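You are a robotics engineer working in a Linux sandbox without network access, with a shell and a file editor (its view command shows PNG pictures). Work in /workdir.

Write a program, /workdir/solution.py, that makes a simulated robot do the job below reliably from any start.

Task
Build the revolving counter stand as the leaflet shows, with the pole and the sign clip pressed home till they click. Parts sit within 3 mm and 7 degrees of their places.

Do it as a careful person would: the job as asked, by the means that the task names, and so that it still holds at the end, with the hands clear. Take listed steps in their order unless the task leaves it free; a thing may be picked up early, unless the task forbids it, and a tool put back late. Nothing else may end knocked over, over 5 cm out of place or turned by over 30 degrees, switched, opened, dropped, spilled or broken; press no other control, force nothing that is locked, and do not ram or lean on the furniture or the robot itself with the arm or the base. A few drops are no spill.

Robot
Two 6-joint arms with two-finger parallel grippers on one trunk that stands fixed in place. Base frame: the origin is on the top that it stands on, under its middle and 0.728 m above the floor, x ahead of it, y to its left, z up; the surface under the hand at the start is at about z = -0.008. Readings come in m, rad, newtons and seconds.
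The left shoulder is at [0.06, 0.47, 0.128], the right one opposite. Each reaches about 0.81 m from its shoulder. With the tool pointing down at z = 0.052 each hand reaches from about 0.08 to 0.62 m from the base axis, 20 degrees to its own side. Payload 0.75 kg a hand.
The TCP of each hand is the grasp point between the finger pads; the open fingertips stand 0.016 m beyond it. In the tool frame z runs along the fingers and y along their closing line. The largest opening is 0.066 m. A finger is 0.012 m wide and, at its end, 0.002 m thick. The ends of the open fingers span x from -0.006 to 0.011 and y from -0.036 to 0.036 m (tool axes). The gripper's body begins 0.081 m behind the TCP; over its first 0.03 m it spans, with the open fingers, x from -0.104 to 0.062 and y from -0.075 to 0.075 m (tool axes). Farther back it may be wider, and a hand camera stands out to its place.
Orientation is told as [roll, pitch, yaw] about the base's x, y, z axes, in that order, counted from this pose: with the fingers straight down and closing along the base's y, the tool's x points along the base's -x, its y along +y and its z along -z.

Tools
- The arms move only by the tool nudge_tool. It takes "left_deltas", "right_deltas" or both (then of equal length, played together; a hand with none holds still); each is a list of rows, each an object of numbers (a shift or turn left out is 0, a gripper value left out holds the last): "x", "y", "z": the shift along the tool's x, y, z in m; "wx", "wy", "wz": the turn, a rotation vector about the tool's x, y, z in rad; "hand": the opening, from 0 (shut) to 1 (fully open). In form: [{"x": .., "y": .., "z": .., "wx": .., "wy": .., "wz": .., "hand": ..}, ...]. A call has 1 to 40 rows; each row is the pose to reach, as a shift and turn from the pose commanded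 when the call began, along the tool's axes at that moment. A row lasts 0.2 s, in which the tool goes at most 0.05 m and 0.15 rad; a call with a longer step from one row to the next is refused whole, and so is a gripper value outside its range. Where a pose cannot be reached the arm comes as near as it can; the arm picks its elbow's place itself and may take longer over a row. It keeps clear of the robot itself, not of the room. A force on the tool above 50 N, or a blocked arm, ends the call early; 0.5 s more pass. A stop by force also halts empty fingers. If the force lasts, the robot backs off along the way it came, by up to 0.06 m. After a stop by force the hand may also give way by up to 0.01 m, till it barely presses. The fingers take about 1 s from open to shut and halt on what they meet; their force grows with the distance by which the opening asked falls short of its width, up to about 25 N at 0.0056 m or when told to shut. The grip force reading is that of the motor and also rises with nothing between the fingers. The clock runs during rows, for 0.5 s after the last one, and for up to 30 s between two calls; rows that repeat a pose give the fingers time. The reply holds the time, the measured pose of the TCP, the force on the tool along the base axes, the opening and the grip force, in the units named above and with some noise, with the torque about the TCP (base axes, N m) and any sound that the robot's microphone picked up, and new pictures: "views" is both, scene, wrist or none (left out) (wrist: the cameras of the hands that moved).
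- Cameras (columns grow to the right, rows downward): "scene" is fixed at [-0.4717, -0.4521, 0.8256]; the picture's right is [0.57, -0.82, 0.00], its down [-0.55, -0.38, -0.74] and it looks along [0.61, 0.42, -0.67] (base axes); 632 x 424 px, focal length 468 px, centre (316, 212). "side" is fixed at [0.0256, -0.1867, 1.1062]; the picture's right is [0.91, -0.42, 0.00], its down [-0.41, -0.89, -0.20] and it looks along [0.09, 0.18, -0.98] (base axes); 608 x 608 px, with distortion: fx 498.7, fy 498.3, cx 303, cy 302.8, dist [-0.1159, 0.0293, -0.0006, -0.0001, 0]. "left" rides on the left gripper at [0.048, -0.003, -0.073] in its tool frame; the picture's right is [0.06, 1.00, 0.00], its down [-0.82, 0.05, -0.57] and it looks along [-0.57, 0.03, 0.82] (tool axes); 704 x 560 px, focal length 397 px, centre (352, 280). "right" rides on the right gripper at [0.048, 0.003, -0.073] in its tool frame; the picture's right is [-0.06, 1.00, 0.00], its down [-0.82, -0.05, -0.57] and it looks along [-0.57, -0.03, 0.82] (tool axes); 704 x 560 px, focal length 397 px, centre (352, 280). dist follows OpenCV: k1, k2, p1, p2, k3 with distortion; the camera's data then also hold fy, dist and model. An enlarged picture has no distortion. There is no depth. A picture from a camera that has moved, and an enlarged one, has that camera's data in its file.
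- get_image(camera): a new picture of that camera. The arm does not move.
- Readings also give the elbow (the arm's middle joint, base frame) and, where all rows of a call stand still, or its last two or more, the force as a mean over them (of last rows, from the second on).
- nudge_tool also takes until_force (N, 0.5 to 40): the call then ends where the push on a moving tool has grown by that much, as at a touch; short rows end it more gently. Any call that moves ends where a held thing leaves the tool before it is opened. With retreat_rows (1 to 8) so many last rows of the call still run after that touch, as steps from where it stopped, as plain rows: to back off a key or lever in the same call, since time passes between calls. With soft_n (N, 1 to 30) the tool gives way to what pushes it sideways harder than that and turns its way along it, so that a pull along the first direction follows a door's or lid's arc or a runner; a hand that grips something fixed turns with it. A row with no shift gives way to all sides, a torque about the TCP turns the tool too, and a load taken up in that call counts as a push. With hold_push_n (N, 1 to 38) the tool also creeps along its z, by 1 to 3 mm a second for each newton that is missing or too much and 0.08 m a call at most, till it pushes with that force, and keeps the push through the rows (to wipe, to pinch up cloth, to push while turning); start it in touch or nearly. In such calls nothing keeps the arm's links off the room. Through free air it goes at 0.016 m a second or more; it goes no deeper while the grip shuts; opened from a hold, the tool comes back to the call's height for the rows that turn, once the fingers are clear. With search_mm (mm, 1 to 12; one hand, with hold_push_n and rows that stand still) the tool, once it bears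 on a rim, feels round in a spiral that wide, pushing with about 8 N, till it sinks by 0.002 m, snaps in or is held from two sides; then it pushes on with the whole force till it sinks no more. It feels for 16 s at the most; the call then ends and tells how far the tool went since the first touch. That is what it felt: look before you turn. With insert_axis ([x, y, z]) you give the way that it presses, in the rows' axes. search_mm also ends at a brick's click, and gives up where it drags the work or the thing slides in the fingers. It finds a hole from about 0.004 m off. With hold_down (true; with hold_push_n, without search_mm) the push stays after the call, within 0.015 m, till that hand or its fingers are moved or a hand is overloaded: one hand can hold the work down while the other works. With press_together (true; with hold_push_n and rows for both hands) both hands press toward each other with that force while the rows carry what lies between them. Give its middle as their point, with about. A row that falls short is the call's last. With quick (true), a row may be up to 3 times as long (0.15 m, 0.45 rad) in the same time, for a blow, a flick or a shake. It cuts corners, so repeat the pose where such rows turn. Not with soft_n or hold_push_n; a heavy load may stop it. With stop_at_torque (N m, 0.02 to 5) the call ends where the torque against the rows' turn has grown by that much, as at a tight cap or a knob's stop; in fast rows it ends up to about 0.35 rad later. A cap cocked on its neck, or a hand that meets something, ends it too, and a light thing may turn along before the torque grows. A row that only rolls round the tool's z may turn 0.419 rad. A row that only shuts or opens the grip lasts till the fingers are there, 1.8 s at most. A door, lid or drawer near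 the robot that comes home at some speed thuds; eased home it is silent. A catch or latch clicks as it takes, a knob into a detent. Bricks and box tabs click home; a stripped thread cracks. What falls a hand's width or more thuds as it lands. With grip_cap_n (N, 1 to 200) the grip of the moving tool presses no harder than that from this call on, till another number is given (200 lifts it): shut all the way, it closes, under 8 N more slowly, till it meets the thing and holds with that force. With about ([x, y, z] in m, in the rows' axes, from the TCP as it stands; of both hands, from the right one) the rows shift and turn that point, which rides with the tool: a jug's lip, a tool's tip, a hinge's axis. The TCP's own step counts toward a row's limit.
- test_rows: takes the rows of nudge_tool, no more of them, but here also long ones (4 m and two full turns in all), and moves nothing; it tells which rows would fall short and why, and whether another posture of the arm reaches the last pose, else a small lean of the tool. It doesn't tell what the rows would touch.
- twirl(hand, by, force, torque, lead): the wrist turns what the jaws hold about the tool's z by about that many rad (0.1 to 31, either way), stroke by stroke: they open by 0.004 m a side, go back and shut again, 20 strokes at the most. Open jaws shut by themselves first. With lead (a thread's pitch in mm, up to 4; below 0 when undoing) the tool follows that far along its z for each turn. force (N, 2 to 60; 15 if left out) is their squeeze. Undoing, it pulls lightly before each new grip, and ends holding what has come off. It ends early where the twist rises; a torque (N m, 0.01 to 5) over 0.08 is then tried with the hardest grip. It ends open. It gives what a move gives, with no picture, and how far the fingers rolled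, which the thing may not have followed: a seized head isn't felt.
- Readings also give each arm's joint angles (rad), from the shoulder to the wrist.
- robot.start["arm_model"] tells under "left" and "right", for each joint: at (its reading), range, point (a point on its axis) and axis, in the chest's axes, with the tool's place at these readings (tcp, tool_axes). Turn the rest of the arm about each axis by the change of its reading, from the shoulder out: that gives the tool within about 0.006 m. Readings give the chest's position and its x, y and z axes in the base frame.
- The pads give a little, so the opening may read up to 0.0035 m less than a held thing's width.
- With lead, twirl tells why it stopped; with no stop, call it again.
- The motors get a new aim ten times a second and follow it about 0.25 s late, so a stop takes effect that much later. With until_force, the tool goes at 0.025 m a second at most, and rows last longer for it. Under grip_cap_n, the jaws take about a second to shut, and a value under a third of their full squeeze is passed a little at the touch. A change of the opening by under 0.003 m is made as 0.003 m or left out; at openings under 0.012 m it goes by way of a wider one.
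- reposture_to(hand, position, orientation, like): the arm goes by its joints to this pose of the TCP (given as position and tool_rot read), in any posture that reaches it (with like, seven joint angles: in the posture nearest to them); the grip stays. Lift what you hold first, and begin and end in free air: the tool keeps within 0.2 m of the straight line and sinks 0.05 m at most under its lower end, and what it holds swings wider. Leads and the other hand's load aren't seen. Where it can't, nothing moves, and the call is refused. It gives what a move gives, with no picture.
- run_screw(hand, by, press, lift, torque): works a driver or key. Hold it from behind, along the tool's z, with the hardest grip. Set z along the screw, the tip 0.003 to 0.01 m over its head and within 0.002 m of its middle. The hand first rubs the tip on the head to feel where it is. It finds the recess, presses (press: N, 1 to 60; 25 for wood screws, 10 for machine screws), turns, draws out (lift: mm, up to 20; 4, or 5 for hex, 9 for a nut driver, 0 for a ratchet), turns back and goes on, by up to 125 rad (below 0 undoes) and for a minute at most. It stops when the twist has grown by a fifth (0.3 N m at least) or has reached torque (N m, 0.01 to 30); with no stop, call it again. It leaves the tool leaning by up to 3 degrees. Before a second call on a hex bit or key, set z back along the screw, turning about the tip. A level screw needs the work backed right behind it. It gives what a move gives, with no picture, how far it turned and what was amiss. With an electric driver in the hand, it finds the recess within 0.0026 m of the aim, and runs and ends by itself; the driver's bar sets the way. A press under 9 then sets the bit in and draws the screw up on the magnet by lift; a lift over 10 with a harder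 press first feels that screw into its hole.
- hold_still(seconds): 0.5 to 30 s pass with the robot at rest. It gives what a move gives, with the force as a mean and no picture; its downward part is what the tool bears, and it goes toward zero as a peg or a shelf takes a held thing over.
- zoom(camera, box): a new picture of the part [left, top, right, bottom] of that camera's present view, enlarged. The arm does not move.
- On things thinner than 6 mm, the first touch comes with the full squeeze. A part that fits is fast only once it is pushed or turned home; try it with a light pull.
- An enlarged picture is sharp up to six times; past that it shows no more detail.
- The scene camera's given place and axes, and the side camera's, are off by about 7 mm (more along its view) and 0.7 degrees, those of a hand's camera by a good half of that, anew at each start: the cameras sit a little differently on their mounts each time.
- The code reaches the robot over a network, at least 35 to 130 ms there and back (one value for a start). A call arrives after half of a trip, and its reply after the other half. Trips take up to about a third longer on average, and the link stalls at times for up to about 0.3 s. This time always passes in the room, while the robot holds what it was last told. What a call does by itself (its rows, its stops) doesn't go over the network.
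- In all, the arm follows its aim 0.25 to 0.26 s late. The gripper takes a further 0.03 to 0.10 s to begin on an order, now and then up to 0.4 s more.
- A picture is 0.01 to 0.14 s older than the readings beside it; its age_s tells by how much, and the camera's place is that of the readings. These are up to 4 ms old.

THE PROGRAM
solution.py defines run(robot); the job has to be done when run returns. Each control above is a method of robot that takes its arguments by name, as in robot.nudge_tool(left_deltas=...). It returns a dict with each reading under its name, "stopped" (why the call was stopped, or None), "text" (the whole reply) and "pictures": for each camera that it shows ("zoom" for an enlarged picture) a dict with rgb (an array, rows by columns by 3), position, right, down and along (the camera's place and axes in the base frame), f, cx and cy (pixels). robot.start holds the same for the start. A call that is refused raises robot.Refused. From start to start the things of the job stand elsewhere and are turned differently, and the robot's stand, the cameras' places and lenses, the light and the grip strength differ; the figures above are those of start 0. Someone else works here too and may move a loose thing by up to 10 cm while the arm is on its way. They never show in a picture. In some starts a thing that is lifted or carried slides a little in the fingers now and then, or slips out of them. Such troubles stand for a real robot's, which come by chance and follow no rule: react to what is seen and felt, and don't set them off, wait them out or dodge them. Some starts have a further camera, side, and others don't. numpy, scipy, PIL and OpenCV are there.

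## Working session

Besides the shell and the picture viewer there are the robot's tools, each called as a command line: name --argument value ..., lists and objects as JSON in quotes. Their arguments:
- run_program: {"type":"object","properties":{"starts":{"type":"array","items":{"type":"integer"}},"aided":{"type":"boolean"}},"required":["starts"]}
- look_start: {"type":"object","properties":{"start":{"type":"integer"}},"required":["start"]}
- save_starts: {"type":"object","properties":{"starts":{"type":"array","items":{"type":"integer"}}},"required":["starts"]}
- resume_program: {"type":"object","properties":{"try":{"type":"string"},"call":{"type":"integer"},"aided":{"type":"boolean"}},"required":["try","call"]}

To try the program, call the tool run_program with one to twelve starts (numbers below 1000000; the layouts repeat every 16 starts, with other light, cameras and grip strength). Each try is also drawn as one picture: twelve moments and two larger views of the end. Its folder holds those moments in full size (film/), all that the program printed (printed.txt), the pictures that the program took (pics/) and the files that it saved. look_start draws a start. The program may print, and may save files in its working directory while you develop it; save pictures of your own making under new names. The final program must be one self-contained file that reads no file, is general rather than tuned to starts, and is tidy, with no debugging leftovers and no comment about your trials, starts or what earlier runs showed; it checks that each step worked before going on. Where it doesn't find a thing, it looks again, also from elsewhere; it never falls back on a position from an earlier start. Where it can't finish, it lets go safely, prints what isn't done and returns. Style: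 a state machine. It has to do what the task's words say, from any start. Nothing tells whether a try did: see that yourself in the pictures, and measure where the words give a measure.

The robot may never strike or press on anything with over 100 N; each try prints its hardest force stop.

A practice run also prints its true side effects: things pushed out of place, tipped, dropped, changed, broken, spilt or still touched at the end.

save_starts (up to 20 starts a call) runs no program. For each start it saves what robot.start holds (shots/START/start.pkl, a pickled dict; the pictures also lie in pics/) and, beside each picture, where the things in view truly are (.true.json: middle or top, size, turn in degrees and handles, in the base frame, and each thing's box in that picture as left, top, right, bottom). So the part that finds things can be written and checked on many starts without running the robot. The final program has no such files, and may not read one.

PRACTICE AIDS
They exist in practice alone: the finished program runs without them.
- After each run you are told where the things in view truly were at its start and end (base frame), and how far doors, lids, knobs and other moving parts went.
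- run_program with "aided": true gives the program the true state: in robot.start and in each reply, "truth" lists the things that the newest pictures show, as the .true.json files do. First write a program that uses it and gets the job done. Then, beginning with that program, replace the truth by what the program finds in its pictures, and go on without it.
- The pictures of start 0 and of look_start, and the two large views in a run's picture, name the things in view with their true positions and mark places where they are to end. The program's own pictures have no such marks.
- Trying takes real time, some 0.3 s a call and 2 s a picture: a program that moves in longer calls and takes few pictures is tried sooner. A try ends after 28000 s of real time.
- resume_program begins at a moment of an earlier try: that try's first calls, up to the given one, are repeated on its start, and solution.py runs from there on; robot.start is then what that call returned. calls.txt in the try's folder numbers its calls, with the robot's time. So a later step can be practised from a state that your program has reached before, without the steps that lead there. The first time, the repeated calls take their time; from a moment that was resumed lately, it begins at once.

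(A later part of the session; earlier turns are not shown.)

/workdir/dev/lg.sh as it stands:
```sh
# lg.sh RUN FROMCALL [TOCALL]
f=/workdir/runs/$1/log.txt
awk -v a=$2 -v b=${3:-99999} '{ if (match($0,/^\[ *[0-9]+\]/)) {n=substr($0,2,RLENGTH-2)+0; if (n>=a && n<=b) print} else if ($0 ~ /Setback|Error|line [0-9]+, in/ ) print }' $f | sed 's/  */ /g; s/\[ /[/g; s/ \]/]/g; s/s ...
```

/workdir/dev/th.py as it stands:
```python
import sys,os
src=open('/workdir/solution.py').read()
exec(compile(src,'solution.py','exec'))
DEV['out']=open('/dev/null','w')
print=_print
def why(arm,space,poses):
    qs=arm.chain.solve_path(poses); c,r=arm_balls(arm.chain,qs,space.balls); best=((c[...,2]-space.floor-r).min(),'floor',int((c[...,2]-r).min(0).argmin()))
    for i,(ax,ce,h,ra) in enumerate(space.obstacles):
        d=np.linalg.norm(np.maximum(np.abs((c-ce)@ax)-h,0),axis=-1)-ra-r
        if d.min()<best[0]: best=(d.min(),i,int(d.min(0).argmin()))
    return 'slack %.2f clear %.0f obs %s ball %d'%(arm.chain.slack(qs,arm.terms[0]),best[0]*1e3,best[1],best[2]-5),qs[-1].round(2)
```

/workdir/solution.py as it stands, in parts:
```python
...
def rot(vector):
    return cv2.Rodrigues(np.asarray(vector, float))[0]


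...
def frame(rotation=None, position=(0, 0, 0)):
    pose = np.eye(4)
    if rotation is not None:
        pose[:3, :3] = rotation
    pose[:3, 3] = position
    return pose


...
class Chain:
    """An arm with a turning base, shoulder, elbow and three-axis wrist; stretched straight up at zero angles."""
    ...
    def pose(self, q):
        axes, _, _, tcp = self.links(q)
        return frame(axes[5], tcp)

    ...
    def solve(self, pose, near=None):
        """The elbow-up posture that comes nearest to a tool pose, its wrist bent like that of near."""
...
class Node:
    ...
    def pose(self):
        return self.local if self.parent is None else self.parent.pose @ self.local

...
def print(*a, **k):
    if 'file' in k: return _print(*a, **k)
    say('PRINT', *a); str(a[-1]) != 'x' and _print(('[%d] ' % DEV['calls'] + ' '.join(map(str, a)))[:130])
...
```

```bash
cd /workdir/dev && bash lg.sh 038_start131 322 342 | cut -c1-260 | head -90; cat src/s55_arm.py
```

```text
[322] v108 r sign card 0.81 n 38 sur 1.4 moved [-0. 0.5 0.8] [-0.2 -0. 0.3] off [1.1 3.7 0.4]
[323] glide miss [0.8 1. -0.7] [0.3 0. 0.1] F [-8.6 -6.5 5.5]
[323] settle 0 from [0.8 1. -0.7] to [0.8 1. -0.7] [0.3 0. 0.1]
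[324] fingers 0.0 -> 1.4
[324] == lift sign card
[325] glide miss [-0.8 1.3 1.2] [0.2 0.1 0.3] F [1.3 -0.4 -11.4]
[326] v109 r sign card 0.88 n 92 sur 2.4 moved [-1.4 -0.7 1.1] [0.6 -0.1 0.5] off [2.6 5. 0.7]
[326] == carry sign card
[327] SHORT ["right hand out of reach, approached as far as the arm can: row 12 (row 12: the arm can't take that pose from this posture; short by 0.03
[328] PRINT Setback: the right arm was short of its aim
[328] == recover sign card
[329] fingers 0.0 -> 1.4
[329] == lift sign card
[331] PRINT Setback: the right arm was short of its aim
[331] == recover sign card
[332] fingers 0.0 -> 1.4
[332] == lift sign card
[334] PRINT Setback: the right arm was short of its aim
[334] == recover sign card
[335] fingers 0.0 -> 1.4
[335] == lift sign card
[337] PRINT Setback: the right arm was short of its aim
[337] == recover sign card
[338] fingers 0.0 -> 1.4
[338] == lift sign card
[339] glide miss [0. -0.6 0.1] [-0.6 -0.1 -0.2] F [-1.8 5.2 -5.2]
[340] v110 r sign card 0.84 n 49 sur 1.2 moved [3.7 0.1 4.2] [-0.2 1.6 0.2] off [3.5 9.2 -0.2]
[340] == carry sign card
[342] v111 r sign card 0.84 n 63 sur 0.9 moved [3. -0.4 -0.4] [0.3 3.3 0.2] off [-2.4 7.8 -6.6]


# ---------------------------------------------------------------- driving a soft arm

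FULL_OPENING = 0.066
FIRM_PUSH = 6.0
SLIP = np.array([2.6, 4.0, 4.5, 7.5, 6.0, 4.5]) * 1e-3
SCATTER = np.array([1.2, 2.0, 2.0, 2.0, 2.2, 2.0]) * 1e-3
STIFFNESS = np.array([270.0, 270.0, 230.0, 70.0, 110.0, 35.0])
PLAY = np.array([1.0, 1.2, 1.2, 2.0, 2.0, 2.5]) * 1e-3


class Setback(Exception):
    """A step did not work out."""


class Link:
    """The robot's controls, with refusals turned into setbacks.

    clicked: whether something was heard to click
    synchronised: the arms whose commanded pose is known; a stop changes that of both
    """

    def __init__(self, robot):
        self.robot, self.start, self.clicked, self.synchronised = robot, robot.start, False, set()

    def call(self, control, **arguments):
        try:
            reply = getattr(self.robot, control)(**arguments)
        except self.robot.Refused as refusal:
            raise Setback(f"{control} was refused: {refusal}") from None
        self.clicked |= any(sound in str(reply.get("heard")) for sound in ("click", "snap"))
        if reply.get("stopped"):
            self.synchronised.clear()
        return reply


class Arm:
    """One arm. Postures are the links' true angles: the motors' readings plus errors that the filter learns."""

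    def __init__(self, link, side, belief):
        self.link, self.side, self.belief, self.chain = link, side, belief, Chain(link.start, side)
        self.slot, self.terms = belief.enrol(self, 18), np.zeros((3, 6))
        belief.reset(self.slot, np.diag(np.r_[np.full(6, 1.8 * DEG), np.array([0, 1.5, 1.5, 12, 12, 0]) * 1e-3,
                                              PLAY] ** 2))
        self.motors = self.command = self.held = self.kind = None
        self.learned = np.zeros((3, 6))
        self.read(link.start)
        self.camera = Camera(self)

    # the arm as a member of the filter

    def errors(self, q):
        return self.terms[0] + self.terms[1] * self.chain.weight_torque(q) + self.terms[2]

    def correct(self, change):
        self.terms = self.terms + change.reshape(3, 6)

    @property
    def posture(self):
        return self.motors + self.errors(self.motors)

    @property
    def pose(self):
        return self.chain.pose(self.posture)

    def motion(self, point):
        slope, jacobian = np.zeros((6, len(self.belief.cov))), self.chain.jacobian(self.posture, point)
        slope[:, self.slot] = np.hstack([jacobian, jacobian * self.chain.weight_torque(self.motors), jacobian])
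        return slope

    def loosen(self, times, kept=1.0):
        """Allow for new errors of the joints, and forget a share of the old ones."""
        play, cov = slice(self.slot.stop - 6, self.slot.stop), self.belief.cov
        self.terms = self.terms * [[1], [1], [kept]]
        cov[play, :] *= kept
        cov[:, play] *= kept
        cov[play, play] += np.diag(PLAY * times) ** 2

    def read(self, reply):
        """Take in a reply: the coarse joint readings are refined by the finer reading of the tool's pose."""
        side = self.side
        q = np.array(reply[side + "_joint angles"])[self.chain.slots] * self.chain.signs
        told = frame(Rotation.from_euler("xyz", reply[side + "_tool_rot"]).as_matrix() @ TOOL_DOWN,
                     reply[side + "_position"])
        pose, trust = self.chain.pose(q), np.array([5, 5, 5, 0.5, 0.5, 0.5]) ** 2
        jacobian = self.chain.jacobian(q, pose[:3, 3])
        q = q + np.linalg.solve(jacobian.T * trust @ jacobian + np.eye(6), jacobian.T * trust @ gap(told, pose))
        if self.motors is not None:
            kept = np.exp(-np.abs(q - self.motors).sum() / 1.5)
            self.loosen(np.sqrt(1 - kept ** 2), kept)
        self.motors, self.opening = q, reply[side + "_width"]
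        self.force = np.array(reply[side + "_contact_force"])

    # moving

    def lag(self, q, way):
        """How far a motor's aim must lead for it to come to rest at q, moving the given way (or not at all)."""
        torque = self.chain.weight_torque(q)
        sag = np.array([0, -2.86, -1.47, -7.5, -2.6, 0]) * torque
        friction = np.array([2.9, 7.55, 6.24, 2.6, 5.4, 3.7]) + np.array([0, 1.37, 0.4, 0, 0, 0]) * np.abs(torque)
        return (sag + way * friction) * 1e-3 + self.learned[way.astype(int), np.arange(6)]

    def synchronise(self):
        """Give the motors an aim that is known, right where the arm stands."""
        command = self.motors + self.lag(self.motors, np.zeros(6))
        pose, like = self.chain.pose(command), np.zeros(7)
        like[self.chain.slots] = command * self.chain.signs
        turn = Rotation.from_matrix(pose[:3, :3] @ TOOL_DOWN).as_euler("xyz")
        self.read(self.link.call("reposture_to", hand=self.side, position=pose[:3, 3].tolist(),
                                 orientation=turn.tolist(), like=like.tolist()))
        self.command = command
        self.link.synchronised.add(self)

    def send(self, commands, opening=None):
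        """Play aims for the motors, one a row, with rows put in where a step would be too long."""
        queue = []
        for before, after in zip([self.command] + list(commands), commands):
            step = gap(self.chain.pose(after), self.chain.pose(before))
            count = int(max(np.linalg.norm(step[:3]) / 0.045, np.linalg.norm(step[3:]) / 0.135)) + 1
            queue += list(np.linspace(before, after, count + 1)[1:])
        while queue:
            origin, rows = inv(self.chain.pose(self.command)), []
            while queue and len(rows) < 40:
                step = gap(origin @ self.chain.pose(queue[0]), np.eye(4))
                if np.linalg.norm(step[3:]) > 2.8:
                    break
                rows.append(dict(zip(("x", "y", "z", "wx", "wy", "wz"), step.tolist())))
                if opening is not None:
                    rows[-1]["hand"] = min(opening / FULL_OPENING, 1.0)
                last = queue.pop(0)
            reply = self.link.call("nudge_tool", **{self.side + "_deltas": rows})
            self.read(reply)
            self.command = last
            if reply["stopped"] or "out of reach" in reply["text"] or np.abs(last - self.motors).max() > 0.5:
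                self.command = self.motors
                self.link.synchronised.discard(self)
                if "now the measured one" not in reply["text"]:
                    self.synchronise()
                raise Setback(f"the {self.side} arm was {reply['stopped'] or 'short of its aim'}")

    def learn(self, way, before):
        """After a free move, check that the arm has followed, and learn the friction from where it came to rest."""
        rest = self.command - self.motors - self.lag(self.motors, way)
        astray = gap(self.chain.pose(self.motors + rest), self.chain.pose(self.motors))
        if np.linalg.norm(astray[:3]) > 0.021 or np.linalg.norm(astray[3:]) > 3.2 * DEG:
            self.link.synchronised.clear()
            self.synchronise()
            raise Setback(f"the {self.side} arm was off its aim")
        stuck = np.abs(self.motors - before) < 1.2e-3
        change = np.clip(np.where(stuck, way * 1e-3, 0.3 * rest), -2e-3, 2e-3) * np.abs(way)
        self.learned[way.astype(int), np.arange(6)] += change
        self.learned[1:] = np.clip(self.learned[1:], -8e-3, 8e-3)
        self.learned[0] = self.learned[1:].mean(0)

    def follow(self, postures, opening=None, free=True):
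        """Go through postures, one a row, leading each joint by its friction."""
        before = anchor = self.motors
        way, commands = np.zeros(6), []
        for posture in postures:
            q = posture - self.errors(posture - self.terms[0])
            going = (np.abs(q - anchor) > 0.6 * SLIP) | ((q - anchor) * way > 0)
            way, anchor = np.where(going, np.sign(q - anchor), way), np.where(going, q, anchor)
            commands.append(anchor + self.lag(q, way))
        self.send(commands, opening)
        if free:
            self.learn(way * (np.abs(anchor - before) > 3 * SLIP), before)

    def travel(self, corners, opening=None, pace=0.032):
        """Go through postures along straight lines in the joints, easing in and out."""
        if self not in self.link.synchronised:
            self.synchronise()
        corners = [self.posture] + list(corners)
        dense = np.vstack([np.linspace(a, b, 25)[:-1] for a, b in zip(corners, corners[1:])] + [corners[-1]])
        steps = np.diff(dense, axis=0)
        axes, _, _, tcp = self.chain.links(dense)
        turns = np.linalg.norm(np.diff(axes[5], axis=0), axis=(1, 2)) / np.sqrt(2)
        effort = np.max([np.linalg.norm(np.diff(tcp, axis=0), axis=1) / pace, turns / 0.12,
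                         np.abs(steps).max(1) / 0.16], 0)
        clock = np.r_[0, np.cumsum(effort + 1e-9)]
        count = int(clock[-1]) + 3
        rate = np.minimum(np.minimum(np.arange(count) + 1, count - np.arange(count)), 3)
        times = np.cumsum(rate) / rate.sum() * clock[-1]
        self.follow(np.array([np.interp(times, clock, column) for column in dense.T]).T, opening)

    def reach(self, poses, near=None):
        """The postures within the joints' stops that come nearest to tool poses in a row."""
        return np.clip(self.chain.solve_path(poses, near), self.chain.low + self.terms[0] + 0.03,
                       self.chain.high + self.terms[0] - 0.03)

    def glide(self, goal, pace=0.012, free=True):
        """Take the tool to a pose along a straight line."""
        start = self.pose
        step = gap(goal, start)
        count = int(max(np.linalg.norm(step[:3]) / pace, np.linalg.norm(step[3:]) / 0.1)) + 1
        poses = [stepped(start, step * k / count) for k in range(1, count + 1)]
        self.follow(self.reach(poses, self.posture), free=free)

    def miss(self, goal, point):
        """The step that a point on the tool, and the tool's turn, still have to make."""
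        pose = self.pose
        return np.r_[apply(goal, point) - apply(pose, point), rotvec(goal[:3, :3] @ pose[:3, :3].T)]

    def nudge(self, goal, point, tolerance, push=0.0, free=True):
        """One small step toward a pose. Joints break loose in jumps, so only those move that are worth the risk.

        push: a force straight down; a firm one is let up again within the call
        """
        q, where = self.motors, apply(self.pose, point)
        jacobian = self.chain.jacobian(self.posture, where)
        scaled, miss = tolerance @ jacobian, tolerance @ self.miss(goal, point)
        best, lowest = None, np.inf
        for code in range(1, 64):
            chosen = np.array([code >> k & 1 for k in range(6)], bool)
            step, loose = np.zeros(6), chosen.copy()
            while loose.any():
                step[loose] = 0
                step[loose] = np.linalg.solve(scaled[:, loose].T @ scaled[:, loose] + 900 * np.eye(loose.sum()),
                                              scaled[:, loose].T @ (miss - scaled @ step))
                k = np.argmin(np.where(loose, np.abs(step) / SLIP, np.inf))
                if abs(step[k]) >= SLIP[k]:
                    break
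                step[k], loose[k] = np.copysign(SLIP[k], step[k]), False
            cost = np.sum((miss - scaled @ step) ** 2) + 0.5 * np.sum((scaled * SCATTER * chosen) ** 2)
            if cost < lowest:
                best, lowest = step, cost
        load = jacobian[:3].T @ (-EZ * push) / STIFFNESS
        way = np.sign(np.where((best == 0) & (np.abs(load) > SLIP), load, best))
        aim = q + best + self.lag(q + best, way)
        self.send([aim + load * share for share in ((0.6, 1, 1, 1, 1, 0) if push > FIRM_PUSH else (1,))])
        if free:
            self.learn(way, q)

    def settle(self, goal, point, tolerance, tries=8):
        """Nudge until the pose is met within the tolerances, which widen a little with each try."""
        for k in range(tries):
            if np.abs(tolerance @ self.miss(goal, point)).max() < 1 + 0.6 * k / tries:
                return
            self.nudge(goal, point, tolerance)

    def fingers(self, opening):
        self.send([self.command], opening)
```

```bash
cd /workdir/dev && grep -n "SHORT" ../runs/038_start131/log.txt | cut -c1-900; sed -n 326,342p ../runs/038_start131/calls.txt | cut -c1-400; cat src/s40_chain.py src/s60_plan.py; cat debug.py | head -80
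```

```text
474:[327] SHORT ["right hand out of reach, approached as far as the arm can: row 12 (row 12: the arm can't take that pose from this posture; short by 0.031 m and 0.035 rad)"]
326 435.0 s get_image
327 438.3 s nudge_tool
328 439.4 s reposture_to
329 440.2 s nudge_tool
330 441.9 s nudge_tool
331 444.1 s reposture_to
332 445.0 s nudge_tool
333 446.2 s nudge_tool
334 448.2 s reposture_to
335 449.0 s nudge_tool
336 450.1 s nudge_tool
337 451.8 s reposture_to
338 452.6 s nudge_tool
339 454.0 s nudge_tool
340 454.2 s get_image
341 458.2 s nudge_tool
342 458.3 s get_image


# ---------------------------------------------------------------- kinematics

def spin(axis, angles):
    """Rotations about the y (1) or z (2) axis, for any array of angles."""
    i, j = (axis + 1) % 3, (axis + 2) % 3
    result = np.zeros(np.shape(angles) + (3, 3))
    result[..., axis, axis] = 1
    result[..., i, i] = result[..., j, j] = np.cos(angles)
    result[..., j, i] = np.sin(angles)
    result[..., i, j] = -result[..., j, i]
    return result


class Chain:
    """An arm with a turning base, shoulder, elbow and three-axis wrist; stretched straight up at zero angles."""

    AXES = (2, 1, 1, 2, 1, 2)

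    def __init__(self, start, side):
        model = start["arm_model"][side]
        self.slots = [k for k, axis in enumerate(model["axis"]) if np.any(axis)]
        axis, point, at, limits = (np.array(model[key])[self.slots] for key in ("axis", "point", "at", "range"))
        forearm, hand = point[4] - point[2], np.array(model["tcp"]) - point[4]
        self.signs = np.sign([axis[0] @ EZ, 1, 1, axis[3] @ forearm, 1, axis[5] @ hand])
        self.low, self.high = np.sort(limits * self.signs[:, None], 1).T
        self.shoulder = point[1] + np.round(start["chest position"], 3)
        self.upper = (spin(2, self.signs[0] * at[0]) @ spin(1, at[1])).T @ (point[2] - point[1]) * [1, 0, 1]
        self.forearm, self.hand = np.linalg.norm(forearm), np.linalg.norm(hand)

    def links(self, q):
        """The axes of the six links, and the elbow, the wrist and the TCP; q may be an array of postures."""
        axes = [spin(2, q[..., 0])]
        for k in range(1, 6):
            axes.append(axes[-1] @ spin(self.AXES[k], q[..., k]))
        elbow = self.shoulder + axes[1] @ self.upper
        wrist = elbow + axes[2][..., 2] * self.forearm
        return axes, elbow, wrist, wrist + axes[5][..., 2] * self.hand

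    def pose(self, q):
        axes, _, _, tcp = self.links(q)
        return frame(axes[5], tcp)

    def joints(self, q):
        """The direction of each joint's axis and a point on it."""
        axes, elbow, wrist, _ = self.links(q)
        return (np.array([a[:, k] for a, k in zip(axes, self.AXES)]),
                np.array([self.shoulder, self.shoulder, elbow, wrist, wrist, wrist]))

    def jacobian(self, q, point):
        axes, origins = self.joints(q)
        return np.vstack([np.cross(axes, point - origins).T, axes.T])

    def weight_torque(self, q):
        """Roughly the torque of the arm's own weight about each joint."""
        axes, origins = self.joints(q)
        shoulder, elbow, wrist = origins[1:4]
        centres = ((shoulder + elbow) / 2, (elbow + wrist) / 2, wrist + 0.35 * self.hand * axes[5])
        torque = np.zeros(6)
        for centre, weight, joints in zip(centres, (8.0, 8.0, 11.0), (2, 3, 5)):
            torque[:joints] += np.sum(np.cross(centre - origins, -weight * EZ) * axes, 1)[:joints]
        return torque

    def solve(self, pose, near=None):
        """The elbow-up posture that comes nearest to a tool pose, its wrist bent like that of near."""
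        wrist = pose[:3, 3] - pose[:3, 2] * self.hand - self.shoulder
        upper, offset = np.linalg.norm(self.upper), np.arctan2(self.upper[0], self.upper[2])
        cosine = (wrist @ wrist - upper ** 2 - self.forearm ** 2) / (2 * upper * self.forearm)
        bend = np.arccos(np.clip(cosine, -1, 0.97))
        lean = np.arctan2(np.hypot(*wrist[:2]), wrist[2]) - np.arctan2(self.forearm * np.sin(bend),
                                                                      upper + self.forearm * np.cos(bend))
        q = np.array([heading(wrist), lean - offset, bend + offset, 0, 0, 0])
        rest = (spin(2, q[0]) @ spin(1, q[1] + q[2])).T @ pose[:3, :3]
        q[3:] = heading(rest[:, 2]), np.arccos(np.clip(rest[2, 2], -1, 1)), np.arctan2(rest[2, 1], -rest[2, 0])
        flipped = np.r_[q[:3], wrap(q[3] + np.pi), -q[4], wrap(q[5] + np.pi)]
        return min(q, flipped, key=lambda each: np.linalg.norm(each[3:] - (EY if near is None else near[3:])))

    def solve_path(self, poses, near=None):
        """Postures for tool poses in a row."""
        return np.array([near := self.solve(pose, near) for pose in poses])

    def slack(self, postures, offsets):
        """The least angle left to a joint's stop or a straight wrist, or the like of it to a stretched arm."""
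        span = np.linalg.norm(self.links(postures)[2] - self.shoulder, axis=-1).max()
        spare = np.linalg.norm(self.upper) + self.forearm - span
        return min((postures - offsets - self.low).min(), (self.high - postures + offsets).min(),
                   np.abs(postures[:, 4]).min() - 0.15, (spare - 0.008) / 0.12)


# ---------------------------------------------------------------- keeping clear

def lump(pose, centre, half, radius):
    """A rounded box as an obstacle."""
    return pose[:3, :3], apply(pose, centre), np.array(half, float), radius


def bar(a, b, radius):
    a, b = np.array(a, float), np.array(b, float)
    return lump(frame(turn_onto(EZ, b - a), (a + b) / 2), (0, 0, 0), EZ * np.linalg.norm(b - a) / 2, radius)


def hand_balls(opening):
    """Balls (x, y, z, radius) that enclose the gripper in the tool's frame."""
    balls = [(0, 0, -200, 42), (0, 0, -165, 38), (0, 0, -130, 38), (-78, 0, -108, 33), (-42, 0, -115, 33),
             (51, 0, -80, 14), (32, 0, -100, 24), (0, 50, -100, 28), (0, -50, -100, 28)]
    balls += [(x, y, -90, 15) for x, y in product((-9, 9), (-66, 66))]
    for back, radius in ((76, 24), (50, 17), (30, 12), (15, 8), (4, 5)):
        balls += [(3.4 - 0.07 * back, side * (opening / MM / 2 + 1 + 0.26 * back), 16 - back, radius)
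                  for side in (-1, 1)]
    return np.array(balls) * MM


def load_balls(kind, local, scale):
    """Balls that enclose a held thing, in the tool's frame."""
    balls = []
    for centre, half, radius in kind.bulk:
        spans = [np.linspace(-h, h, 1 + int(np.ceil(2 * h / 0.024))) if h > 0.004 else [0] for h in half]
        points = centre + np.stack(np.meshgrid(*spans), -1).reshape(-1, 3)
        balls.append(np.c_[apply(local, points * scale), np.full(len(points), radius + 0.002)])
    return np.vstack(balls)


def arm_balls(chain, postures, balls):
    """The centres of the balls of the arm's links and of the given ones on the tool, and all their radii."""
    axes, elbow, wrist, tcp = chain.links(postures)
    links = [elbow + (wrist - elbow) * share for share in (0, 0.2, 0.4, 0.6, 0.8)]
    centres = np.concatenate([np.stack(links, -2), tcp[..., None, :] + balls[:, :3] @ np.swapaxes(axes[5], -1, -2)], -2)
    return centres, np.r_[0.05, 0.04, 0.035, 0.04, 0.04, balls[:, 3]]


class Space:
    """The room as one arm has to keep clear of it, with given balls on its tool."""

    def __init__(self, chain, balls, obstacles, floor):
        self.chain, self.balls, self.obstacles, self.floor = chain, balls, obstacles, floor

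    def clearance(self, postures):
        centres, radii = arm_balls(self.chain, np.asarray(postures), self.balls)
        least = centres[..., 2] - self.floor
        for axes, centre, half, radius in self.obstacles:
            beyond = np.maximum(np.abs((centres - centre) @ axes) - half, 0)
            least = np.minimum(least, np.sqrt(np.einsum("...i,...i", beyond, beyond)) - radius)
        return (least - radii).min(-1)

    def route(self, start, goal, random, margin=0.025):
        """Postures to pass on a clear way to the goal: the shortest of many tried, with up to two corners."""
        ends = np.clip(self.clearance([start, goal]) - 0.003, None, margin)
        weights = np.array([0.4, 0.4, 0.35, 0.1, 0.15, 0.05])

        def shortfall(routes, samples):
            shares = np.linspace(0, 1, samples)[:, None]
            postures = routes[:, :-1, None] * (1 - shares) + routes[:, 1:, None] * shares
            needed = np.minimum(ends[0] + 0.25 * np.linalg.norm((postures - start) * weights, axis=-1),
                                ends[1] + 0.25 * np.linalg.norm((postures - goal) * weights, axis=-1))
            return (np.minimum(needed, margin) - self.clearance(postures)).max((1, 2))

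        for shares, width in (([], 0), ([0.5], 0.2), ([0.25, 0.75], 0.2), ([0.15, 0.85], 0.35), ([0.1, 0.9], 0.6)):
            count = 400 if shares else 1
            corners = (start + np.outer(shares, goal - start)
                       + random.standard_normal((count, len(shares), 6)) * width * [0.8, 1, 1, 0.5, 0.8, 0.5])
            corners = np.clip(corners, np.maximum(self.chain.low + 0.08, [-9, -9, 0.6, -9, -9, -9]),
                              self.chain.high - 0.08)
            routes = np.concatenate([np.tile(start, (count, 1, 1)), corners, np.tile(goal, (count, 1, 1))], 1)
            routes = routes[np.argsort(np.linalg.norm(np.diff(routes, axis=1) * weights, axis=2).sum(1))]
            for batch in np.array_split(routes, 1 + count // 50):
                for route in batch[shortfall(batch, 7) < 0]:
                    if shortfall(route[None], 60)[0] < 0:
                        return route[1:]
        raise Setback("no clear way was found")


# ================================================================ DEV LAYER
import pickle, time, traceback, sys
np.set_printoptions(precision=4, suppress=True, linewidth=220)
import os
DEV = dict(files={}, verbose=os.environ.get('V'), fits=[], seen=[], n=0, log=[], truth=None, out=None, calls=0, scene=None, sights=[], moves=[], t0=time.time())
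def say(*a):
    if DEV['out'] is None: DEV['out'] = open('log.txt', 'w')
    print('[%3d]' % DEV['calls'], *a, file=DEV['out'], flush=True)
def mm(v): return np.round(np.asarray(v) * 1e3, 1)
def dg(v): return np.round(np.degrees(v), 1)
class Spy:
    def __init__(self, robot): self.robot, self.start, self.Refused = robot, robot.start, robot.Refused
    def __getattr__(self, name):
        def call(**kw):
            r = getattr(self.robot, name)(**kw); DEV['calls'] += 1
            if r.get('truth'):
                DEV['truth'] = r['truth']; names = {e['name'] for e in r['truth']}
                DEV['seen'] = [e for e in DEV['seen'] if e['name'] not in names or (e['name'] == 'display hook' and min(np.linalg.norm(np.subtract(e['centre'], f['centre'])) for f in r['truth']) > 0.02)] + list(r['truth'])
            keep = dict(r)
            keep['pictures'] = {k: {**p, 'rgb': 'c%03d.png' % DEV['calls']} for k, p in r.get('pictures', {}).items()}
            for k, p in r.get('pictures', {}).items():
                DEV['files'][id(p['rgb'])] = 'c%03d.png' % DEV['calls']
                if not DEV.get('replay'): cv2.imwrite('c%03d.png' % DEV['calls'], p['rgb'][..., ::-1])
            DEV['log'].append((name, kw, keep))
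            if r.get('heard'): say('HEARD', r['heard'])
            if 'out of reach' in r['text']: say('SHORT', [l[:200] for l in r['text'].splitlines() if 'out of reach' in l])
            if r.get('stopped'): say('STOPPED', r['stopped'])
            for line in r['text'].splitlines():
                if not line.startswith(('time', 'left', 'right', 'chest', 'heard', 'stopped', 'stops so')) and name == 'nudge_tool' and line.strip(): say('TEXT', line[:200])
            return r
        return call
def paint(view, shape, pose, scale, screens, im, col):
    t = Trace(view, shape, pose, scale, screens)
    for u in t.pixels: cv2.circle(im, (int(u[0] * 16), int(u[1] * 16)), 16, col, -1, cv2.LINE_AA, 4)
    return t
_locate = locate
def locate(view, shape, guess, scale, cov, screens=()):
    fit = _locate(view, shape, guess, scale, cov, screens); DEV['fit'] = (fit, guess, screens); DEV['view'] = view
    if not hasattr(view, 'png'): view.png = DEV['files'].get(id(view.rgb))
    if not hasattr(view, 'im'):
        DEV['n'] += 1; view.im = view.rgb[..., ::-1].copy(); view.name = 'v%03d.jpg' % DEV['n']
    fit.shape, fit.screens, fit.view = shape, screens, view; DEV['fits'].append(fit)
    return fit
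def show(fit):
    view, shape, scale, screens = fit.view, fit.shape, fit.scale, fit.screens
    t = paint(view, shape, fit.pose, scale, screens, view.im, (0, 255, 255) if fit.share > 0.7 else (255, 255, 0) if fit.share > 0.5 else (255, 0, 255))
    if len(t.pixels): cv2.putText(view.im, '%.2f' % fit.share, tuple(int(v) for v in t.pixels.max(0)), 0, 0.45, (255, 255, 255), 1)
    cv2.imwrite(view.name, view.im, [cv2.IMWRITE_JPEG_QUALITY, 92])
_update = Belief.update
def update(self, node, camera, fit):
    s = self.surprise(node, camera, fit); ref = camera.parent or DEV['scene'].table; before = DEV.get('before', {}).get(camera.name, inv(ref.pose) @ node.pose)
    _update(self, node, camera, fit); after = inv(ref.pose) @ node.pose; e = gap(after, before)
    line = ('  ', fit.view.name[:4], camera.name[0], (node.kind.name if node.kind else 'fingers').ljust(12), 'share %.2f n %3d surprise %.1f' % (fit.share, fit.count, s), 'moved', mm(e[:3]), dg(e[3:]), 'off', versus(node) if node.kind else '')
    if 'trial' in DEV: DEV['trial'].append((fit, line))
    else: show(fit); say(*line)
Belief.update = update
_absorb = Scene.absorb
def absorb(self, cam, view, thing, least):
    m, good = _absorb(self, cam, view, thing, least); fit = DEV['fit'][0]
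    if not good and m is not None: DEV['trial'].append((fit, ('  ', view.name[:4], cam.name[0], thing.kind.name, 'REJECTED share %.2f merit %.2f n %d/%d' % (fit.share, m, fit.count, fit.unhidden))))
    return m, good
Scene.absorb = absorb
_save, _restore = Belief.save, Belief.restore
def save(self):
    r = _save(self)
    if 'trial' in DEV: DEV['trials'].append((r, DEV['trial'])); DEV['trial'] = []
    return r
def restore(self, r): DEV['restored'] = r; _restore(self, r)
Belief.save, Belief.restore = save, restore
_sight = Scene.sight
def sight(self, views, thing, *a, **k):
    DEV.update(fits=[], trial=[], trials=[], before={c.name: inv(c.parent.pose) @ thing.pose for c, _ in views}); ok = _sight(self, views, thing, *a, **k); T = DEV['trials'][1:]; del DEV['trial'], DEV['before']
    sh = [np.mean([f.share for f, _ in t]) if t else 0 for _, t in T]
    i = next(i for i, (r, _) in enumerate(T) if r is DEV['restored']) if ok else int(np.argmax(sh))
    for fit, line in T[i][1]: show(fit); say(*line)
    if (i or not ok) and T[i][1]: say('      ', 'TRIAL' if ok else 'NOT SEEN', thing.kind.name, i, 'of', len(T), np.round(sh[:3], 2), 'max %.2f' % max(sh))
    return ok
Scene.sight = sight
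```

```bash
cd /workdir/dev && cat > e_tmp.py <<'EOF'
import pickle, sys, numpy as np
np.set_printoptions(precision=3, suppress=True, linewidth=200)
sys.path.insert(0, '..')
rec = pickle.load(open('../runs/038_start131/rec.pkl','rb'))
print(type(rec), rec.keys() if isinstance(rec, dict) else len(rec))
log = rec['log'] if isinstance(rec, dict) else rec[1]
start = rec['start'] if isinstance(rec, dict) else rec[0]
import solution as S
ch = S.Chain(start, 'right')
print(ch.low, ch.high)
for i in range(323, 342):
    name, kw, r = log[i]
    print(i+1, name, len(kw.get('right_deltas', [])), np.array(r.get('right_joint angles', []))[ch.slots]*ch.signs if 'right_joint angles' in r else '', r.get('right_position'), r.get('right_tool_rot'), r.get('right_contact_force'), kw.get('like'))
name, kw, r = log[326]
print(r['text'])
q = np.array(log[324][2]['right_joint angles'])[ch.slots]*ch.signs
P = ch.pose(q)
near = q
for row in kw['right_deltas']:
    T = P @ S.frame(S.rot([row['wx'],row['wy'],row['wz']]), [row['x'],row['y'],row['z']])
    near = ch.solve(T, near)
    print(near, T[:3,3])
EOF
python3 e_tmp.py
```

```text
<class 'tuple'> 3
[-3.0543 -1.8151  0.0349 -3.0543 -1.8326 -3.0543] [3.0543 1.2217 3.1067 3.0543 2.1991 3.0543]
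324 nudge_tool 1 [ 0.326 -0.019  2.761 -1.499 -0.859  0.367] [0.2309, -0.2527, 0.0372] [-0.181, -0.941, 1.737] [-8.1, -4.1, 6.7] None
325 nudge_tool 7 [ 0.323 -0.264  2.716 -1.747 -0.871  0.744] [0.2317, -0.2541, 0.0852] [-0.187, -0.937, 1.737] [1.3, -0.4, -11.4] None
326 get_image 0  None None None None
327 nudge_tool 22 [ 0.929 -0.045  1.958 -1.101 -0.012  0.595] [0.368, -0.0547, 0.2638] [-0.942, -0.974, 1.97] [-5.3, -10.9, 0.7] None
328 reposture_to 0 [ 0.929 -0.045  1.958 -1.103 -0.012  0.6  ] [0.368, -0.0546, 0.2638] [-0.939, -0.977, 1.965] [0.5, -0.6, -1.3] [0.927056674029803, -0.06227691266154209, 0.0, 1.9488821780061438, -1.09993429235927, -0.016493654445378123, 0.594838052264904]
329 nudge_tool 1 [ 0.929 -0.045  1.958 -1.103 -0.012  0.6  ] [0.368, -0.0546, 0.2638] [-0.939, -0.977, 1.965] [-0.6, 0.2, -0.6] None
330 nudge_tool 2 [ 0.929 -0.056  1.95  -1.215 -0.01   0.709] [0.3677, -0.0548, 0.273] [-0.969, -0.984, 1.991] [3.0, 2.5, -1.8] None
331 reposture_to 0 [ 0.927 -0.056  1.948 -1.318 -0.019  0.81 ] [0.3673, -0.0541, 0.2739] [-0.972, -0.986, 2.002] [-0.9, -0.4, -0.1] [0.9276937155531707, -0.0730687432508469, 0.0, 1.9405518680951193, -1.2136376200930428, -0.0145730994322154, 0.709138890425471]
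332 nudge_tool 1 [ 0.927 -0.056  1.948 -1.318 -0.019  0.81 ] [0.3673, -0.0541, 0.2739] [-0.972, -0.986, 2.002] [-0.9, 0.8, 0.8] None
333 nudge_tool 2 [ 0.929 -0.065  1.934 -1.443 -0.016  0.939] [0.368, -0.0538, 0.2847] [-1.004, -0.996, 2.025] [4.4, 1.4, -2.5] None
334 reposture_to 0 [ 0.929 -0.065  1.934 -1.538 -0.019  1.037] [0.3672, -0.0534, 0.2845] [-0.998, -1.0, 2.023] [0.9, -1.5, 0.0] [0.9263259287445423, -0.08172529660875805, 0.0, 1.9247363432556652, -1.442003908309145, -0.019589787810309848, 0.9387391867507094]
335 nudge_tool 1 [ 0.929 -0.065  1.934 -1.538 -0.019  1.037] [0.3672, -0.0534, 0.2845] [-0.998, -1.0, 2.023] [-1.1, -1.5, -0.5] None
336 nudge_tool 2 [ 0.923 -0.077  1.923 -1.689 -0.026  1.189] [0.3675, -0.0543, 0.2954] [-1.03, -1.01, 2.051] [-1.1, 2.6, -1.0] None
337 reposture_to 0 [ 0.923 -0.077  1.922 -1.822 -0.026  1.321] [0.3676, -0.0544, 0.2954] [-1.025, -1.011, 2.046] [-0.7, 0.7, 0.0] [0.9221652159975405, -0.09374877080856277, 0.0, 1.9134977325081295, -1.6879725654573894, -0.029674469889508143, 1.1887072062495867]
338 nudge_tool 1 [ 0.923 -0.077  1.922 -1.822 -0.026  1.321] [0.3676, -0.0544, 0.2954] [-1.025, -1.011, 2.046] [-0.8, 0.7, -0.7] None
339 nudge_tool 2 [ 0.922 -0.084  1.901 -2.22  -0.044  1.726] [0.3676, -0.0538, 0.3052] [-1.031, -1.021, 2.056] [-1.8, 5.2, -5.2] None
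340 get_image 0  None None None None
341 nudge_tool 16 [ 1.524  0.138  1.278 -0.241  0.773  0.223] [0.1201, 0.0867, 0.3513] [-0.096, -0.976, 1.436] [-0.3, -17.2, -9.9] None
342 get_image 0  None None None None
time: 438.3
left_position: [0.1935, 0.31, 0.3405]
left_tool_rot: [0.001, -0.015, -0.852]
left_contact_force: [-6.3, 5.5, -13.3]
left_wrist_torque: [-0.27, -0.31, 0.08]
left_width: 0.0659
left_gripper_force: 0.2
left_joint angles: [0.876, -0.435, 0.0, 1.611, -0.002, 1.948, 0.024]
left_elbow: [0.0139, 0.5251, 0.425]
right_position: [0.368, -0.0547, 0.2638]
right_tool_rot: [-0.942, -0.974, 1.97]
right_contact_force: [-5.3, -10.9, 0.7]
right_wrist_torque: [0.07, -0.09, 0.33]
right_width: 0.0014
right_gripper_force: 21.8
right_joint angles: [0.929, -0.045, 0.0, 1.958, -1.101, -0.012, 0.595]
right_elbow: [0.087, -0.433, 0.4302]
right hand out of reach, approached as far as the arm can: row 12 (row 12: the arm can't take that pose from this posture; short by 0.031 m and 0.035 rad)
right joints allow a turn about the tool's z of: [3.665, -5.585]
chest position: [0.0001, 0.0, 0.1279]
chest axes: [[1.0, 0.0, 0.0], [0.0, 1.0, 0.0], [0.0, 0.0, 1.0]]
[ 0.3395 -0.2236  2.6962 -1.7089 -0.8392  0.7166] [ 0.2414 -0.2499  0.0811]
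[ 0.3745 -0.2115  2.653  -1.6631 -0.7914  0.7003] [ 0.2586 -0.24    0.0886]
[ 0.4279 -0.193   2.5871 -1.5931 -0.7184  0.6753] [ 0.2829 -0.2239  0.1016]
[ 0.4824 -0.1741  2.5195 -1.5211 -0.6436  0.6495] [ 0.3052 -0.2065  0.1165]
[ 0.5383 -0.1545  2.4499 -1.4467 -0.5665  0.6226] [ 0.3251 -0.1878  0.133 ]
[ 0.5962 -0.1342  2.3776 -1.3691 -0.4865  0.5944] [ 0.3423 -0.1679  0.151 ]
[ 0.6564 -0.113   2.3023 -1.2874 -0.403   0.5644] [ 0.3565 -0.1467  0.1702]
[ 0.7194 -0.0909  2.2233 -1.2005 -0.3154  0.5316] [ 0.3669 -0.1244  0.1903]
[ 0.7859 -0.0675  2.1397 -1.1052 -0.2224  0.4937] [ 0.3732 -0.1008  0.2109]
[ 0.8555 -0.043   2.0521 -0.994  -0.1248  0.4426] [ 0.3744 -0.0763  0.2312]
[ 0.9275 -0.0177  1.9613 -0.7133 -0.024   0.2242] [ 0.3699 -0.0514  0.2504]
[ 1.0001  0.0078  1.8696 -0.9142  0.0796  0.4881] [ 0.3595 -0.0268  0.2677]
[ 1.0711  0.0326  1.7798 -0.782   0.1804  0.4174] [ 0.3434 -0.0035  0.2824]
[ 1.1382  0.0561  1.6947 -0.6826  0.2762  0.3763] [0.323  0.0176 0.2945]
[ 1.2013  0.0782  1.6148 -0.5943  0.3665  0.3427] [0.299  0.0362 0.3043]
[ 1.2602  0.0987  1.5401 -0.5137  0.4511  0.3132] [0.2726 0.0523 0.3124]
[ 1.315   0.1177  1.4705 -0.4396  0.53    0.2865] [0.2445 0.0657 0.3193]
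[ 1.3664  0.1356  1.4052 -0.3704  0.6042  0.262 ] [0.2153 0.0767 0.3254]
[ 1.4151  0.1525  1.3433 -0.3052  0.6747  0.2391] [0.1851 0.0853 0.331 ]
[ 1.4616  0.1686  1.2843 -0.2433  0.7419  0.2174] [0.1543 0.0916 0.3363]
[ 1.4913  0.1788  1.2465 -0.2037  0.7849  0.2036] [0.1336 0.0945 0.3398]
[ 1.5061  0.184   1.2277 -0.184   0.8064  0.1967] [0.1231 0.0957 0.3415]
```

```bash
cd /workdir/dev && for s in 124 129 133; do echo "== $s"; n=$(grep -n "== enter sign card" ../runs/038_start$s/log.txt | tail -1 | sed 's/.*\[ *\([0-9]*\)\].*/\1/'); bash lg.sh 038_start$s $n | cut -c1-150 | grep -v "hub\|stand pole\| pole\|ring" | tail -42; done; cat end.py
```

```text
== 124
[349] glide miss [0.8 -0.1 4.6] [0.4 -0.2 -0.2] F [1.2 11.6 8.]
[349] == enter sign card
[351] v115 r sign clip 0.81 n 131 sur 0.7 moved [0.1 -0.1 0.2] [0.1 0.1 0.] off [-0.8 1.2 0.5]
[351] v116 l sign clip 0.90 n 162 sur 0.4 moved [0. 0. -0.1] [0. 0. 0.] off [-0.8 1.2 0.5]
[351] v115 r sign card 0.78 n 42 sur 0.6 moved [0.1 0. -0.] [-0. 0. 0.1] off [-0.5 1.4 -0.4]
[351] v116 l sign card 0.71 n 196 sur 1.1 moved [-0.2 -0.1 -0.3] [-0.1 0.2 0.] off [-0.6 1.3 -0.1]
[352] settle 1 from [1.1 0.1 -0.6] to [-0.1 0.3 1.1] [0.1 -0.4 0.2]
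[353] nudge to [0.6 0.8 0.] [0.3 -0.3 -0.1] h 12.1 F [1. 9. 8.]
[354] nudge to [0.7 0.3 -2.8] [0.2 -0.3 -0.1] h 10.9 F [0. -4. 0.]
[355] nudge to [0.5 0.3 -0.8] [0.3 0.1 0.2] h 7.7 F [4. 10. 8.]
[356] nudge to [0.5 0.1 0.1] [0.7 0.3 -0.] h 5.6 F [-3. -13. -7.]
[356] == lower sign card
[357] nudge to [0.2 0.2 -3.9] [0.6 -0.1 0.3] h 5.5 F [1. 5. 5.]
[358] nudge 2.5 to [0.3 0.5 0.6] [0.8 -0. 0.1] h 1.0 F [-1. -3. 6.]
[359] v117 r sign card 0.77 n 51 sur 0.6 moved [0. 0. -0.] [-0. 0. 0.1] off [-1. 1.2 -0.1]
[359] == release sign card
[361] fingers 26.4 -> 26.2
[362] glide miss [1.6 -0.3 -1.5] [-0.3 -0.2 -0.1] F [0.9 0.8 -7.9]
[362] == check sign card
[364] v118 r sign clip 0.82 n 114 sur 0.5 moved [-0.1 0.2 0.3] [0.1 0. 0.1] off [-1. 1.5 0.5]
[364] v119 l sign clip 0.89 n 124 sur 0.5 moved [0.1 -0. -0.1] [0. 0. 0.1] off [-1. 1.4 0.5]
[364] v118 r sign card 0.86 n 98 sur 3.5 moved [2.6 -0.1 -5.8] [-0.4 0.2 0.2] off [-2. -3.4 0.8]
[364] v119 l sign card 0.77 n 202 sur 3.2 moved [-1.4 -1.1 0.] [-0. 0.4 -0.3] off [-0.6 0.6 -0.1]
[364] == finish sign card
[366] PRINT The stand is built.
[366] scale 0.9669 +- 0.0011 table -0.2
[366] left offsets [1.3 -1. 0.7 -3.9 -0. -0.2] flex [0. 2. 0.4 -5.6 -6.7 0.] learned [5.6 -0.9 2.8 2.4 -0.6 2.4] [-4.5 -1.8 -0.8 -1.6 -0.7 -1.6]
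[366] right offsets [-0.6 0.4 -0.9 1.8 1.5 -2.] flex [0. -0. -0.1 1. -4.3 0.] learned [4.9 0. -1.7 2.5 -4.2 3.2] [-0.5 1.6 1.1 -2.5 1.3 4.4]
[366] hook [194.9 92.6 219.7] yaw 72.7 tilt [0.6 2.5] off [-0.9 0.7 0.4]
[366] hook [182.8 53.1 220.1] yaw -106.3 tilt [-0.4 -0.5] off [-0.8 0.9 1.2]
[366] hook [208.6 66.5 219.5] yaw -17.3 tilt [2.4 -0.4] off [-1.3 0.4 0.3]
[366] hook [169.2 78.9 219.7] yaw 164.1 tilt [-1.3 0.9] off [-0.1 0.1 1.1]
[366] sign clip [189.2 73. 245.5] yaw 73.9 tilt [0.2 0.1] off [-0.8 1. 0.5]
[366] sign card [189. 71.6 268.1] yaw 74.2 tilt [0.6 -0.1] off [-0.6 0.6 -0.1]
[366] foot [188.4 72. -0.1] yaw -0.0 tilt [0. 0.] off [-1.6 0. 1.]
[366] leaflet off [-12.1 -5.6] dyaw -0.0 dwidth -11.0
[366] real 622 s, cpu 72 s
== 129
[360] glide miss [-0.5 0.2 0.2] [0.1 -0. 0.1] F [1.6 17.4 7.4]
[360] == enter sign card
[362] v116 r sign clip 0.89 n 120 sur 0.5 moved [-0. -0.1 -0.1] [0. 0. -0.1] off [-0.4 2.1 -1.8]
[362] v117 l sign clip 0.87 n 186 sur 1.0 moved [0.1 -0. -0.1] [0.1 0. -0.1] off [-0.4 2.1 -1.8]
[362] v116 r sign card 0.78 n 42 sur 0.6 moved [0.2 -0. 0.1] [0. 0. 0.] off [-0.1 2.9 -2.5]
[362] v117 l sign card 0.82 n 196 sur 1.6 moved [-0.1 -0.3 -0.3] [-0.2 0. -0.2] off [-0.5 2.8 -2.2]
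[368] settle 6 from [-0.2 0.6 -4.9] to [-0.2 -0.1 -0.] [0.3 0.1 0.3]
[369] nudge to [1.3 0.1 -1.4] [0.5 -0. 0.] h 14.8 F [1. 8. 7.]
[370] nudge to [0.5 0. -0.9] [0.7 0.2 0.1] h 11.6 F [1. 8. 6.]
[371] nudge to [-0. 0.5 0.6] [0.7 0.3 0.2] h 7.1 F [3. 18. 6.]
[371] == lower sign card
[372] nudge to [1.2 0.8 -0.6] [1. 0.2 0.] h 3.6 F [0. 5. 3.]
[373] nudge to [0.6 0.7 -1.2] [0.9 0.5 0.1] h 0.9 F [1. 10. 9.]
[374] v118 r sign card 0.79 n 50 sur 1.0 moved [0.1 -0. -0.4] [0. 0. 0.1] off [-0.9 1.9 -2.4]
[374] == release sign card
[376] fingers 26.4 -> 26.2
[377] glide miss [2.2 -0.4 0.2] [-0.2 0. -0.4] F [1.4 2.3 -6.3]
[377] == check sign card
[379] v119 r sign clip 0.94 n 105 sur 0.8 moved [0.3 -0.2 -0.2] [0.2 -0. 0.1] off [-0.5 1.8 -1.9]
[379] v120 l sign clip 0.88 n 119 sur 0.8 moved [-0.1 -0.1 0.2] [0.1 0. 0.] off [-0.5 1.8 -2.]
[379] v119 r sign card 0.83 n 112 sur 2.1 moved [0.3 -0.2 -2.] [1.8 -0.2 -2.4] off [0.1 1.8 -2.5]
[379] v120 l sign card 0.73 n 201 sur 0.8 moved [-1.7 -1. 0.] [-1.7 -2.1 1.2] off [0.2 1.8 -2.4]
[379] == finish sign card
[381] PRINT The stand is built.
[381] scale 0.9658 +- 0.0012 table -8.1
[381] left offsets [0.9 -0.9 0.3 -2.5 0.4 -1.5] flex [0. 2.4 1.7 -2.6 -5.8 0.] learned [0.2 1.2 -2.7 2.6 -2.8 -1.8] [-2. 0.6 1.2 -1.6 -0.1 -1.9]
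[381] right offsets [0.2 1. -0.1 0.6 -0.7 -0.6] flex [0. -0.2 0.5 -4.4 -4.5 0.] learned [1.2 3.7 2.1 6.2 -3.2 0.6] [-1.3 -3.7 -1.4 -1.6 0.1 -4.9]
[381] foot [154.1 88.3 -7.8] yaw 0.0 tilt [0.3 -0.2] off [-1.8 2.3 0.3]
[381] hook [136.2 94. 210.7] yaw 162.6 tilt [-1.2 0.6] off [-0.8 0.3 -0.7]
[381] hook [175.5 81.5 210.1] yaw -20.0 tilt [0.1 0.6] off [-1.1 1.5 -0.3]
[381] hook [162.1 107.6 210.5] yaw 72.1 tilt [0.6 2.8] off [-2.4 2.5 -2.]
[381] hook [149.6 68. 211.] yaw -108.7 tilt [-0. -1.3] off [-0.5 2.3 -0.4]
[381] sign clip [155.4 87.7 236.1] yaw 71.0 tilt [0.8 0.1] off [-0.4 1.8 -2.]
[381] sign card [155.4 86.3 258.8] yaw 71.3 tilt [-2. 1.] off [0.2 1.8 -2.4]
[381] leaflet off [3.2 -6.3] dyaw -0.4 dwidth -17.3
[381] real 632 s, cpu 75 s
== 133
[350] v114 r sign clip 0.84 n 96 sur 1.7 moved [-0.6 0.6 -0.1] [0.1 -0. 0.] off [-3. 1.2 -1.4]
[350] v115 l sign clip 0.90 n 186 sur 0.6 moved [0.2 -0.1 -0.4] [0. 0. 0.] off [-3. 1.2 -1.3]
[350] v114 r sign card 0.81 n 75 sur 0.6 moved [0.1 -0. -0.] [0. 0.1 -0.] off [-2.4 1.3 -1.8]
[350] v115 l sign card 0.76 n 189 sur 1.0 moved [0.1 0.1 0.2] [0.1 0. 0.] off [-2.2 1.4 -1.8]
[353] settle 3 from [1.5 0.8 -5.6] to [0.4 0.5 -0.4] [-0. -0.5 0.5]
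[354] nudge to [1.2 -0.9 -0.7] [-0. -0.4 0.] h 13.8 F [4. 14. 14.]
[355] nudge to [1.1 -1. -4.1] [-0.4 -0.3 -0.] h 13.9 F [2. 15. 16.]
[356] nudge 2.5 to [0.9 -1.4 -4.2] [-0.9 -0.2 -0.] h 14.0 F [0. 7. 22.]
[357] nudge 5.0 to [1. -0.8 -3.7] [-0.8 -0.2 -0.1] h 13.8 F [2. 12. 23.]
[360] v116 r sign clip 0.85 n 91 sur 0.8 moved [-0.1 -0.3 0.1] [0.1 0. 0.] off [-2.8 1.2 -1.3]
[360] v117 l sign clip 0.89 n 186 sur 0.6 moved [-0. 0. -0.] [0. 0. 0.] off [-2.9 1.1 -1.2]
[360] v116 r sign card 0.80 n 85 sur 0.2 moved [-0. 0. 0.] [-0. 0. -0.] off [-2.9 1.4 -2.]
[360] v117 l sign card 0.78 n 189 sur 1.3 moved [-0.2 0.1 -0.3] [-0.1 0.2 0.1] off [-2.8 1.4 -1.6]
[361] settle 1 from [0.3 0.3 -2.8] to [-0.4 -0.5 0.9] [-0.4 -0.2 -0.2]
[362] nudge to [-0.3 -0.6 0.] [0. -0.3 -0.1] h 11.8 F [2. 11. 10.]
[363] nudge to [-0.2 -0.2 1.] [0.4 -0.4 -0.2] h 6.7 F [3. 11. 8.]
[363] == lower sign card
[364] nudge to [-0.2 0. -0.5] [0.6 -0.4 -0.2] h 3.2 F [3. 10. 9.]
[365] nudge to [-0.5 -1.4 -0.8] [0.3 -0.4 -0.2] h 0.5 F [3. 14. 14.]
[366] v118 r sign card 0.76 n 91 sur 0.8 moved [-0. 0. -0.1] [0. -0.1 -0.] off [-1.9 0.7 -1.7]
[366] == release sign card
[368] fingers 26.3 -> 26.2
[369] glide miss [-0.6 0.7 -2.8] [-0.1 -0.1 0.] F [0.7 0.3 -9.5]
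[369] == check sign card
[371] v119 r sign clip 0.62 n 117 sur 1.5 moved [-0.3 0.2 -0.1] [-0.3 -0. -0.4] off [-2.7 1.3 -1.2]
[371] v120 l sign clip 0.90 n 123 sur 0.5 moved [0. -0. -0.2] [-0.3 0.1 -0.3] off [-2.8 1.2 -1.2]
[371] v119 r sign card 0.84 n 197 sur 2.7 moved [-1.7 0.5 1.8] [-3.2 0.5 1.8] off [-2.2 2. -2.8]
[371] v120 l sign card 0.70 n 202 sur 2.4 moved [0.5 1.1 -1.4] [1.8 2.8 -1.6] off [-2.3 1.3 -1.5]
[371] == finish sign card
[373] PRINT The stand is built.
[373] scale 0.9285 +- 0.0012 table -3.1
[373] left offsets [-1. -0.7 0.4 0.8 -1.5 -0.3] flex [0. 1.5 2. -6.8 -6.4 0.] learned [-0.5 0.1 -2.3 4.9 -0.3 -4.3] [-5.7 2.3 -1.5 -0.5 0. -2.3]
[373] right offsets [-1. -0.2 -0. 1.5 1.6 0.7] flex [0. 0.2 0.3 -1.3 -11.2 0.] learned [-2. 2.8 1.6 1.7 -2.8 -2.3] [-1.5 -1.9 -2.7 2.8 0.4 1.6]
[373] foot [189.8 33.2 -3.] yaw 0.0 tilt [0. -0.1] off [-3.1 2.1 0.3]
[373] hook [183.7 14.3 208.] yaw -110.2 tilt [-1.7 -2.] off [-2.9 2.5 -0.2]
[373] hook [197.1 51.8 207.1] yaw 70.4 tilt [0.4 2.3] off [-2.7 1.8 -1.]
[373] hook [209.3 26.2 207.1] yaw -20.4 tilt [1.5 -0.] off [-2.9 1.6 -0.4]
[373] hook [172. 39.8 207.] yaw 160.8 tilt [-1.5 0.9] off [-2.2 1.7 -0.6]
[373] sign clip [190.2 32.3 231.6] yaw 69.4 tilt [0.3 0.] off [-2.7 1.3 -1.1]
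[373] sign card [190.7 33.9 253.] yaw 69.3 tilt [3.8 -1.2] off [-2.3 1.3 -1.5]
[373] leaflet off [-8.6 4.2] dyaw -0.9 dwidth 2.8
[373] real 669 s, cpu 102 s
"""end.py RUN..: last truth: card against clip, and the program's own estimate"""
exec(open('th.py').read())
import glob
for d in sorted(sum((glob.glob(f'/workdir/runs/{a}*') for a in sys.argv[1:]),[])):
    start,log,_=pickle.load(open(d+'/rec.pkl','rb')); T={}
    for n,k,r in log:
        for e in r.get('truth') or []: T[e['name']]=e
    try: job=thaw(sorted(glob.glob(d+'/job*.pkl'))[-1])
    except Exception as e: print(d,e); continue
    if len(job.fitted)<9: continue
    card=job.fitted[-1]; o=np.subtract(T['sign card']['centre'],T['sign clip']['centre']) if T else np.zeros(3); ax=card.parent.pose[:3,:3]
    print(d[-11:],'true',mm(o@ax)[:2],'est',mm(apply(card.local,EZ*0.033))[:2],'foot',mm(card.local[:2,3]))
print(T['sign card'])
```

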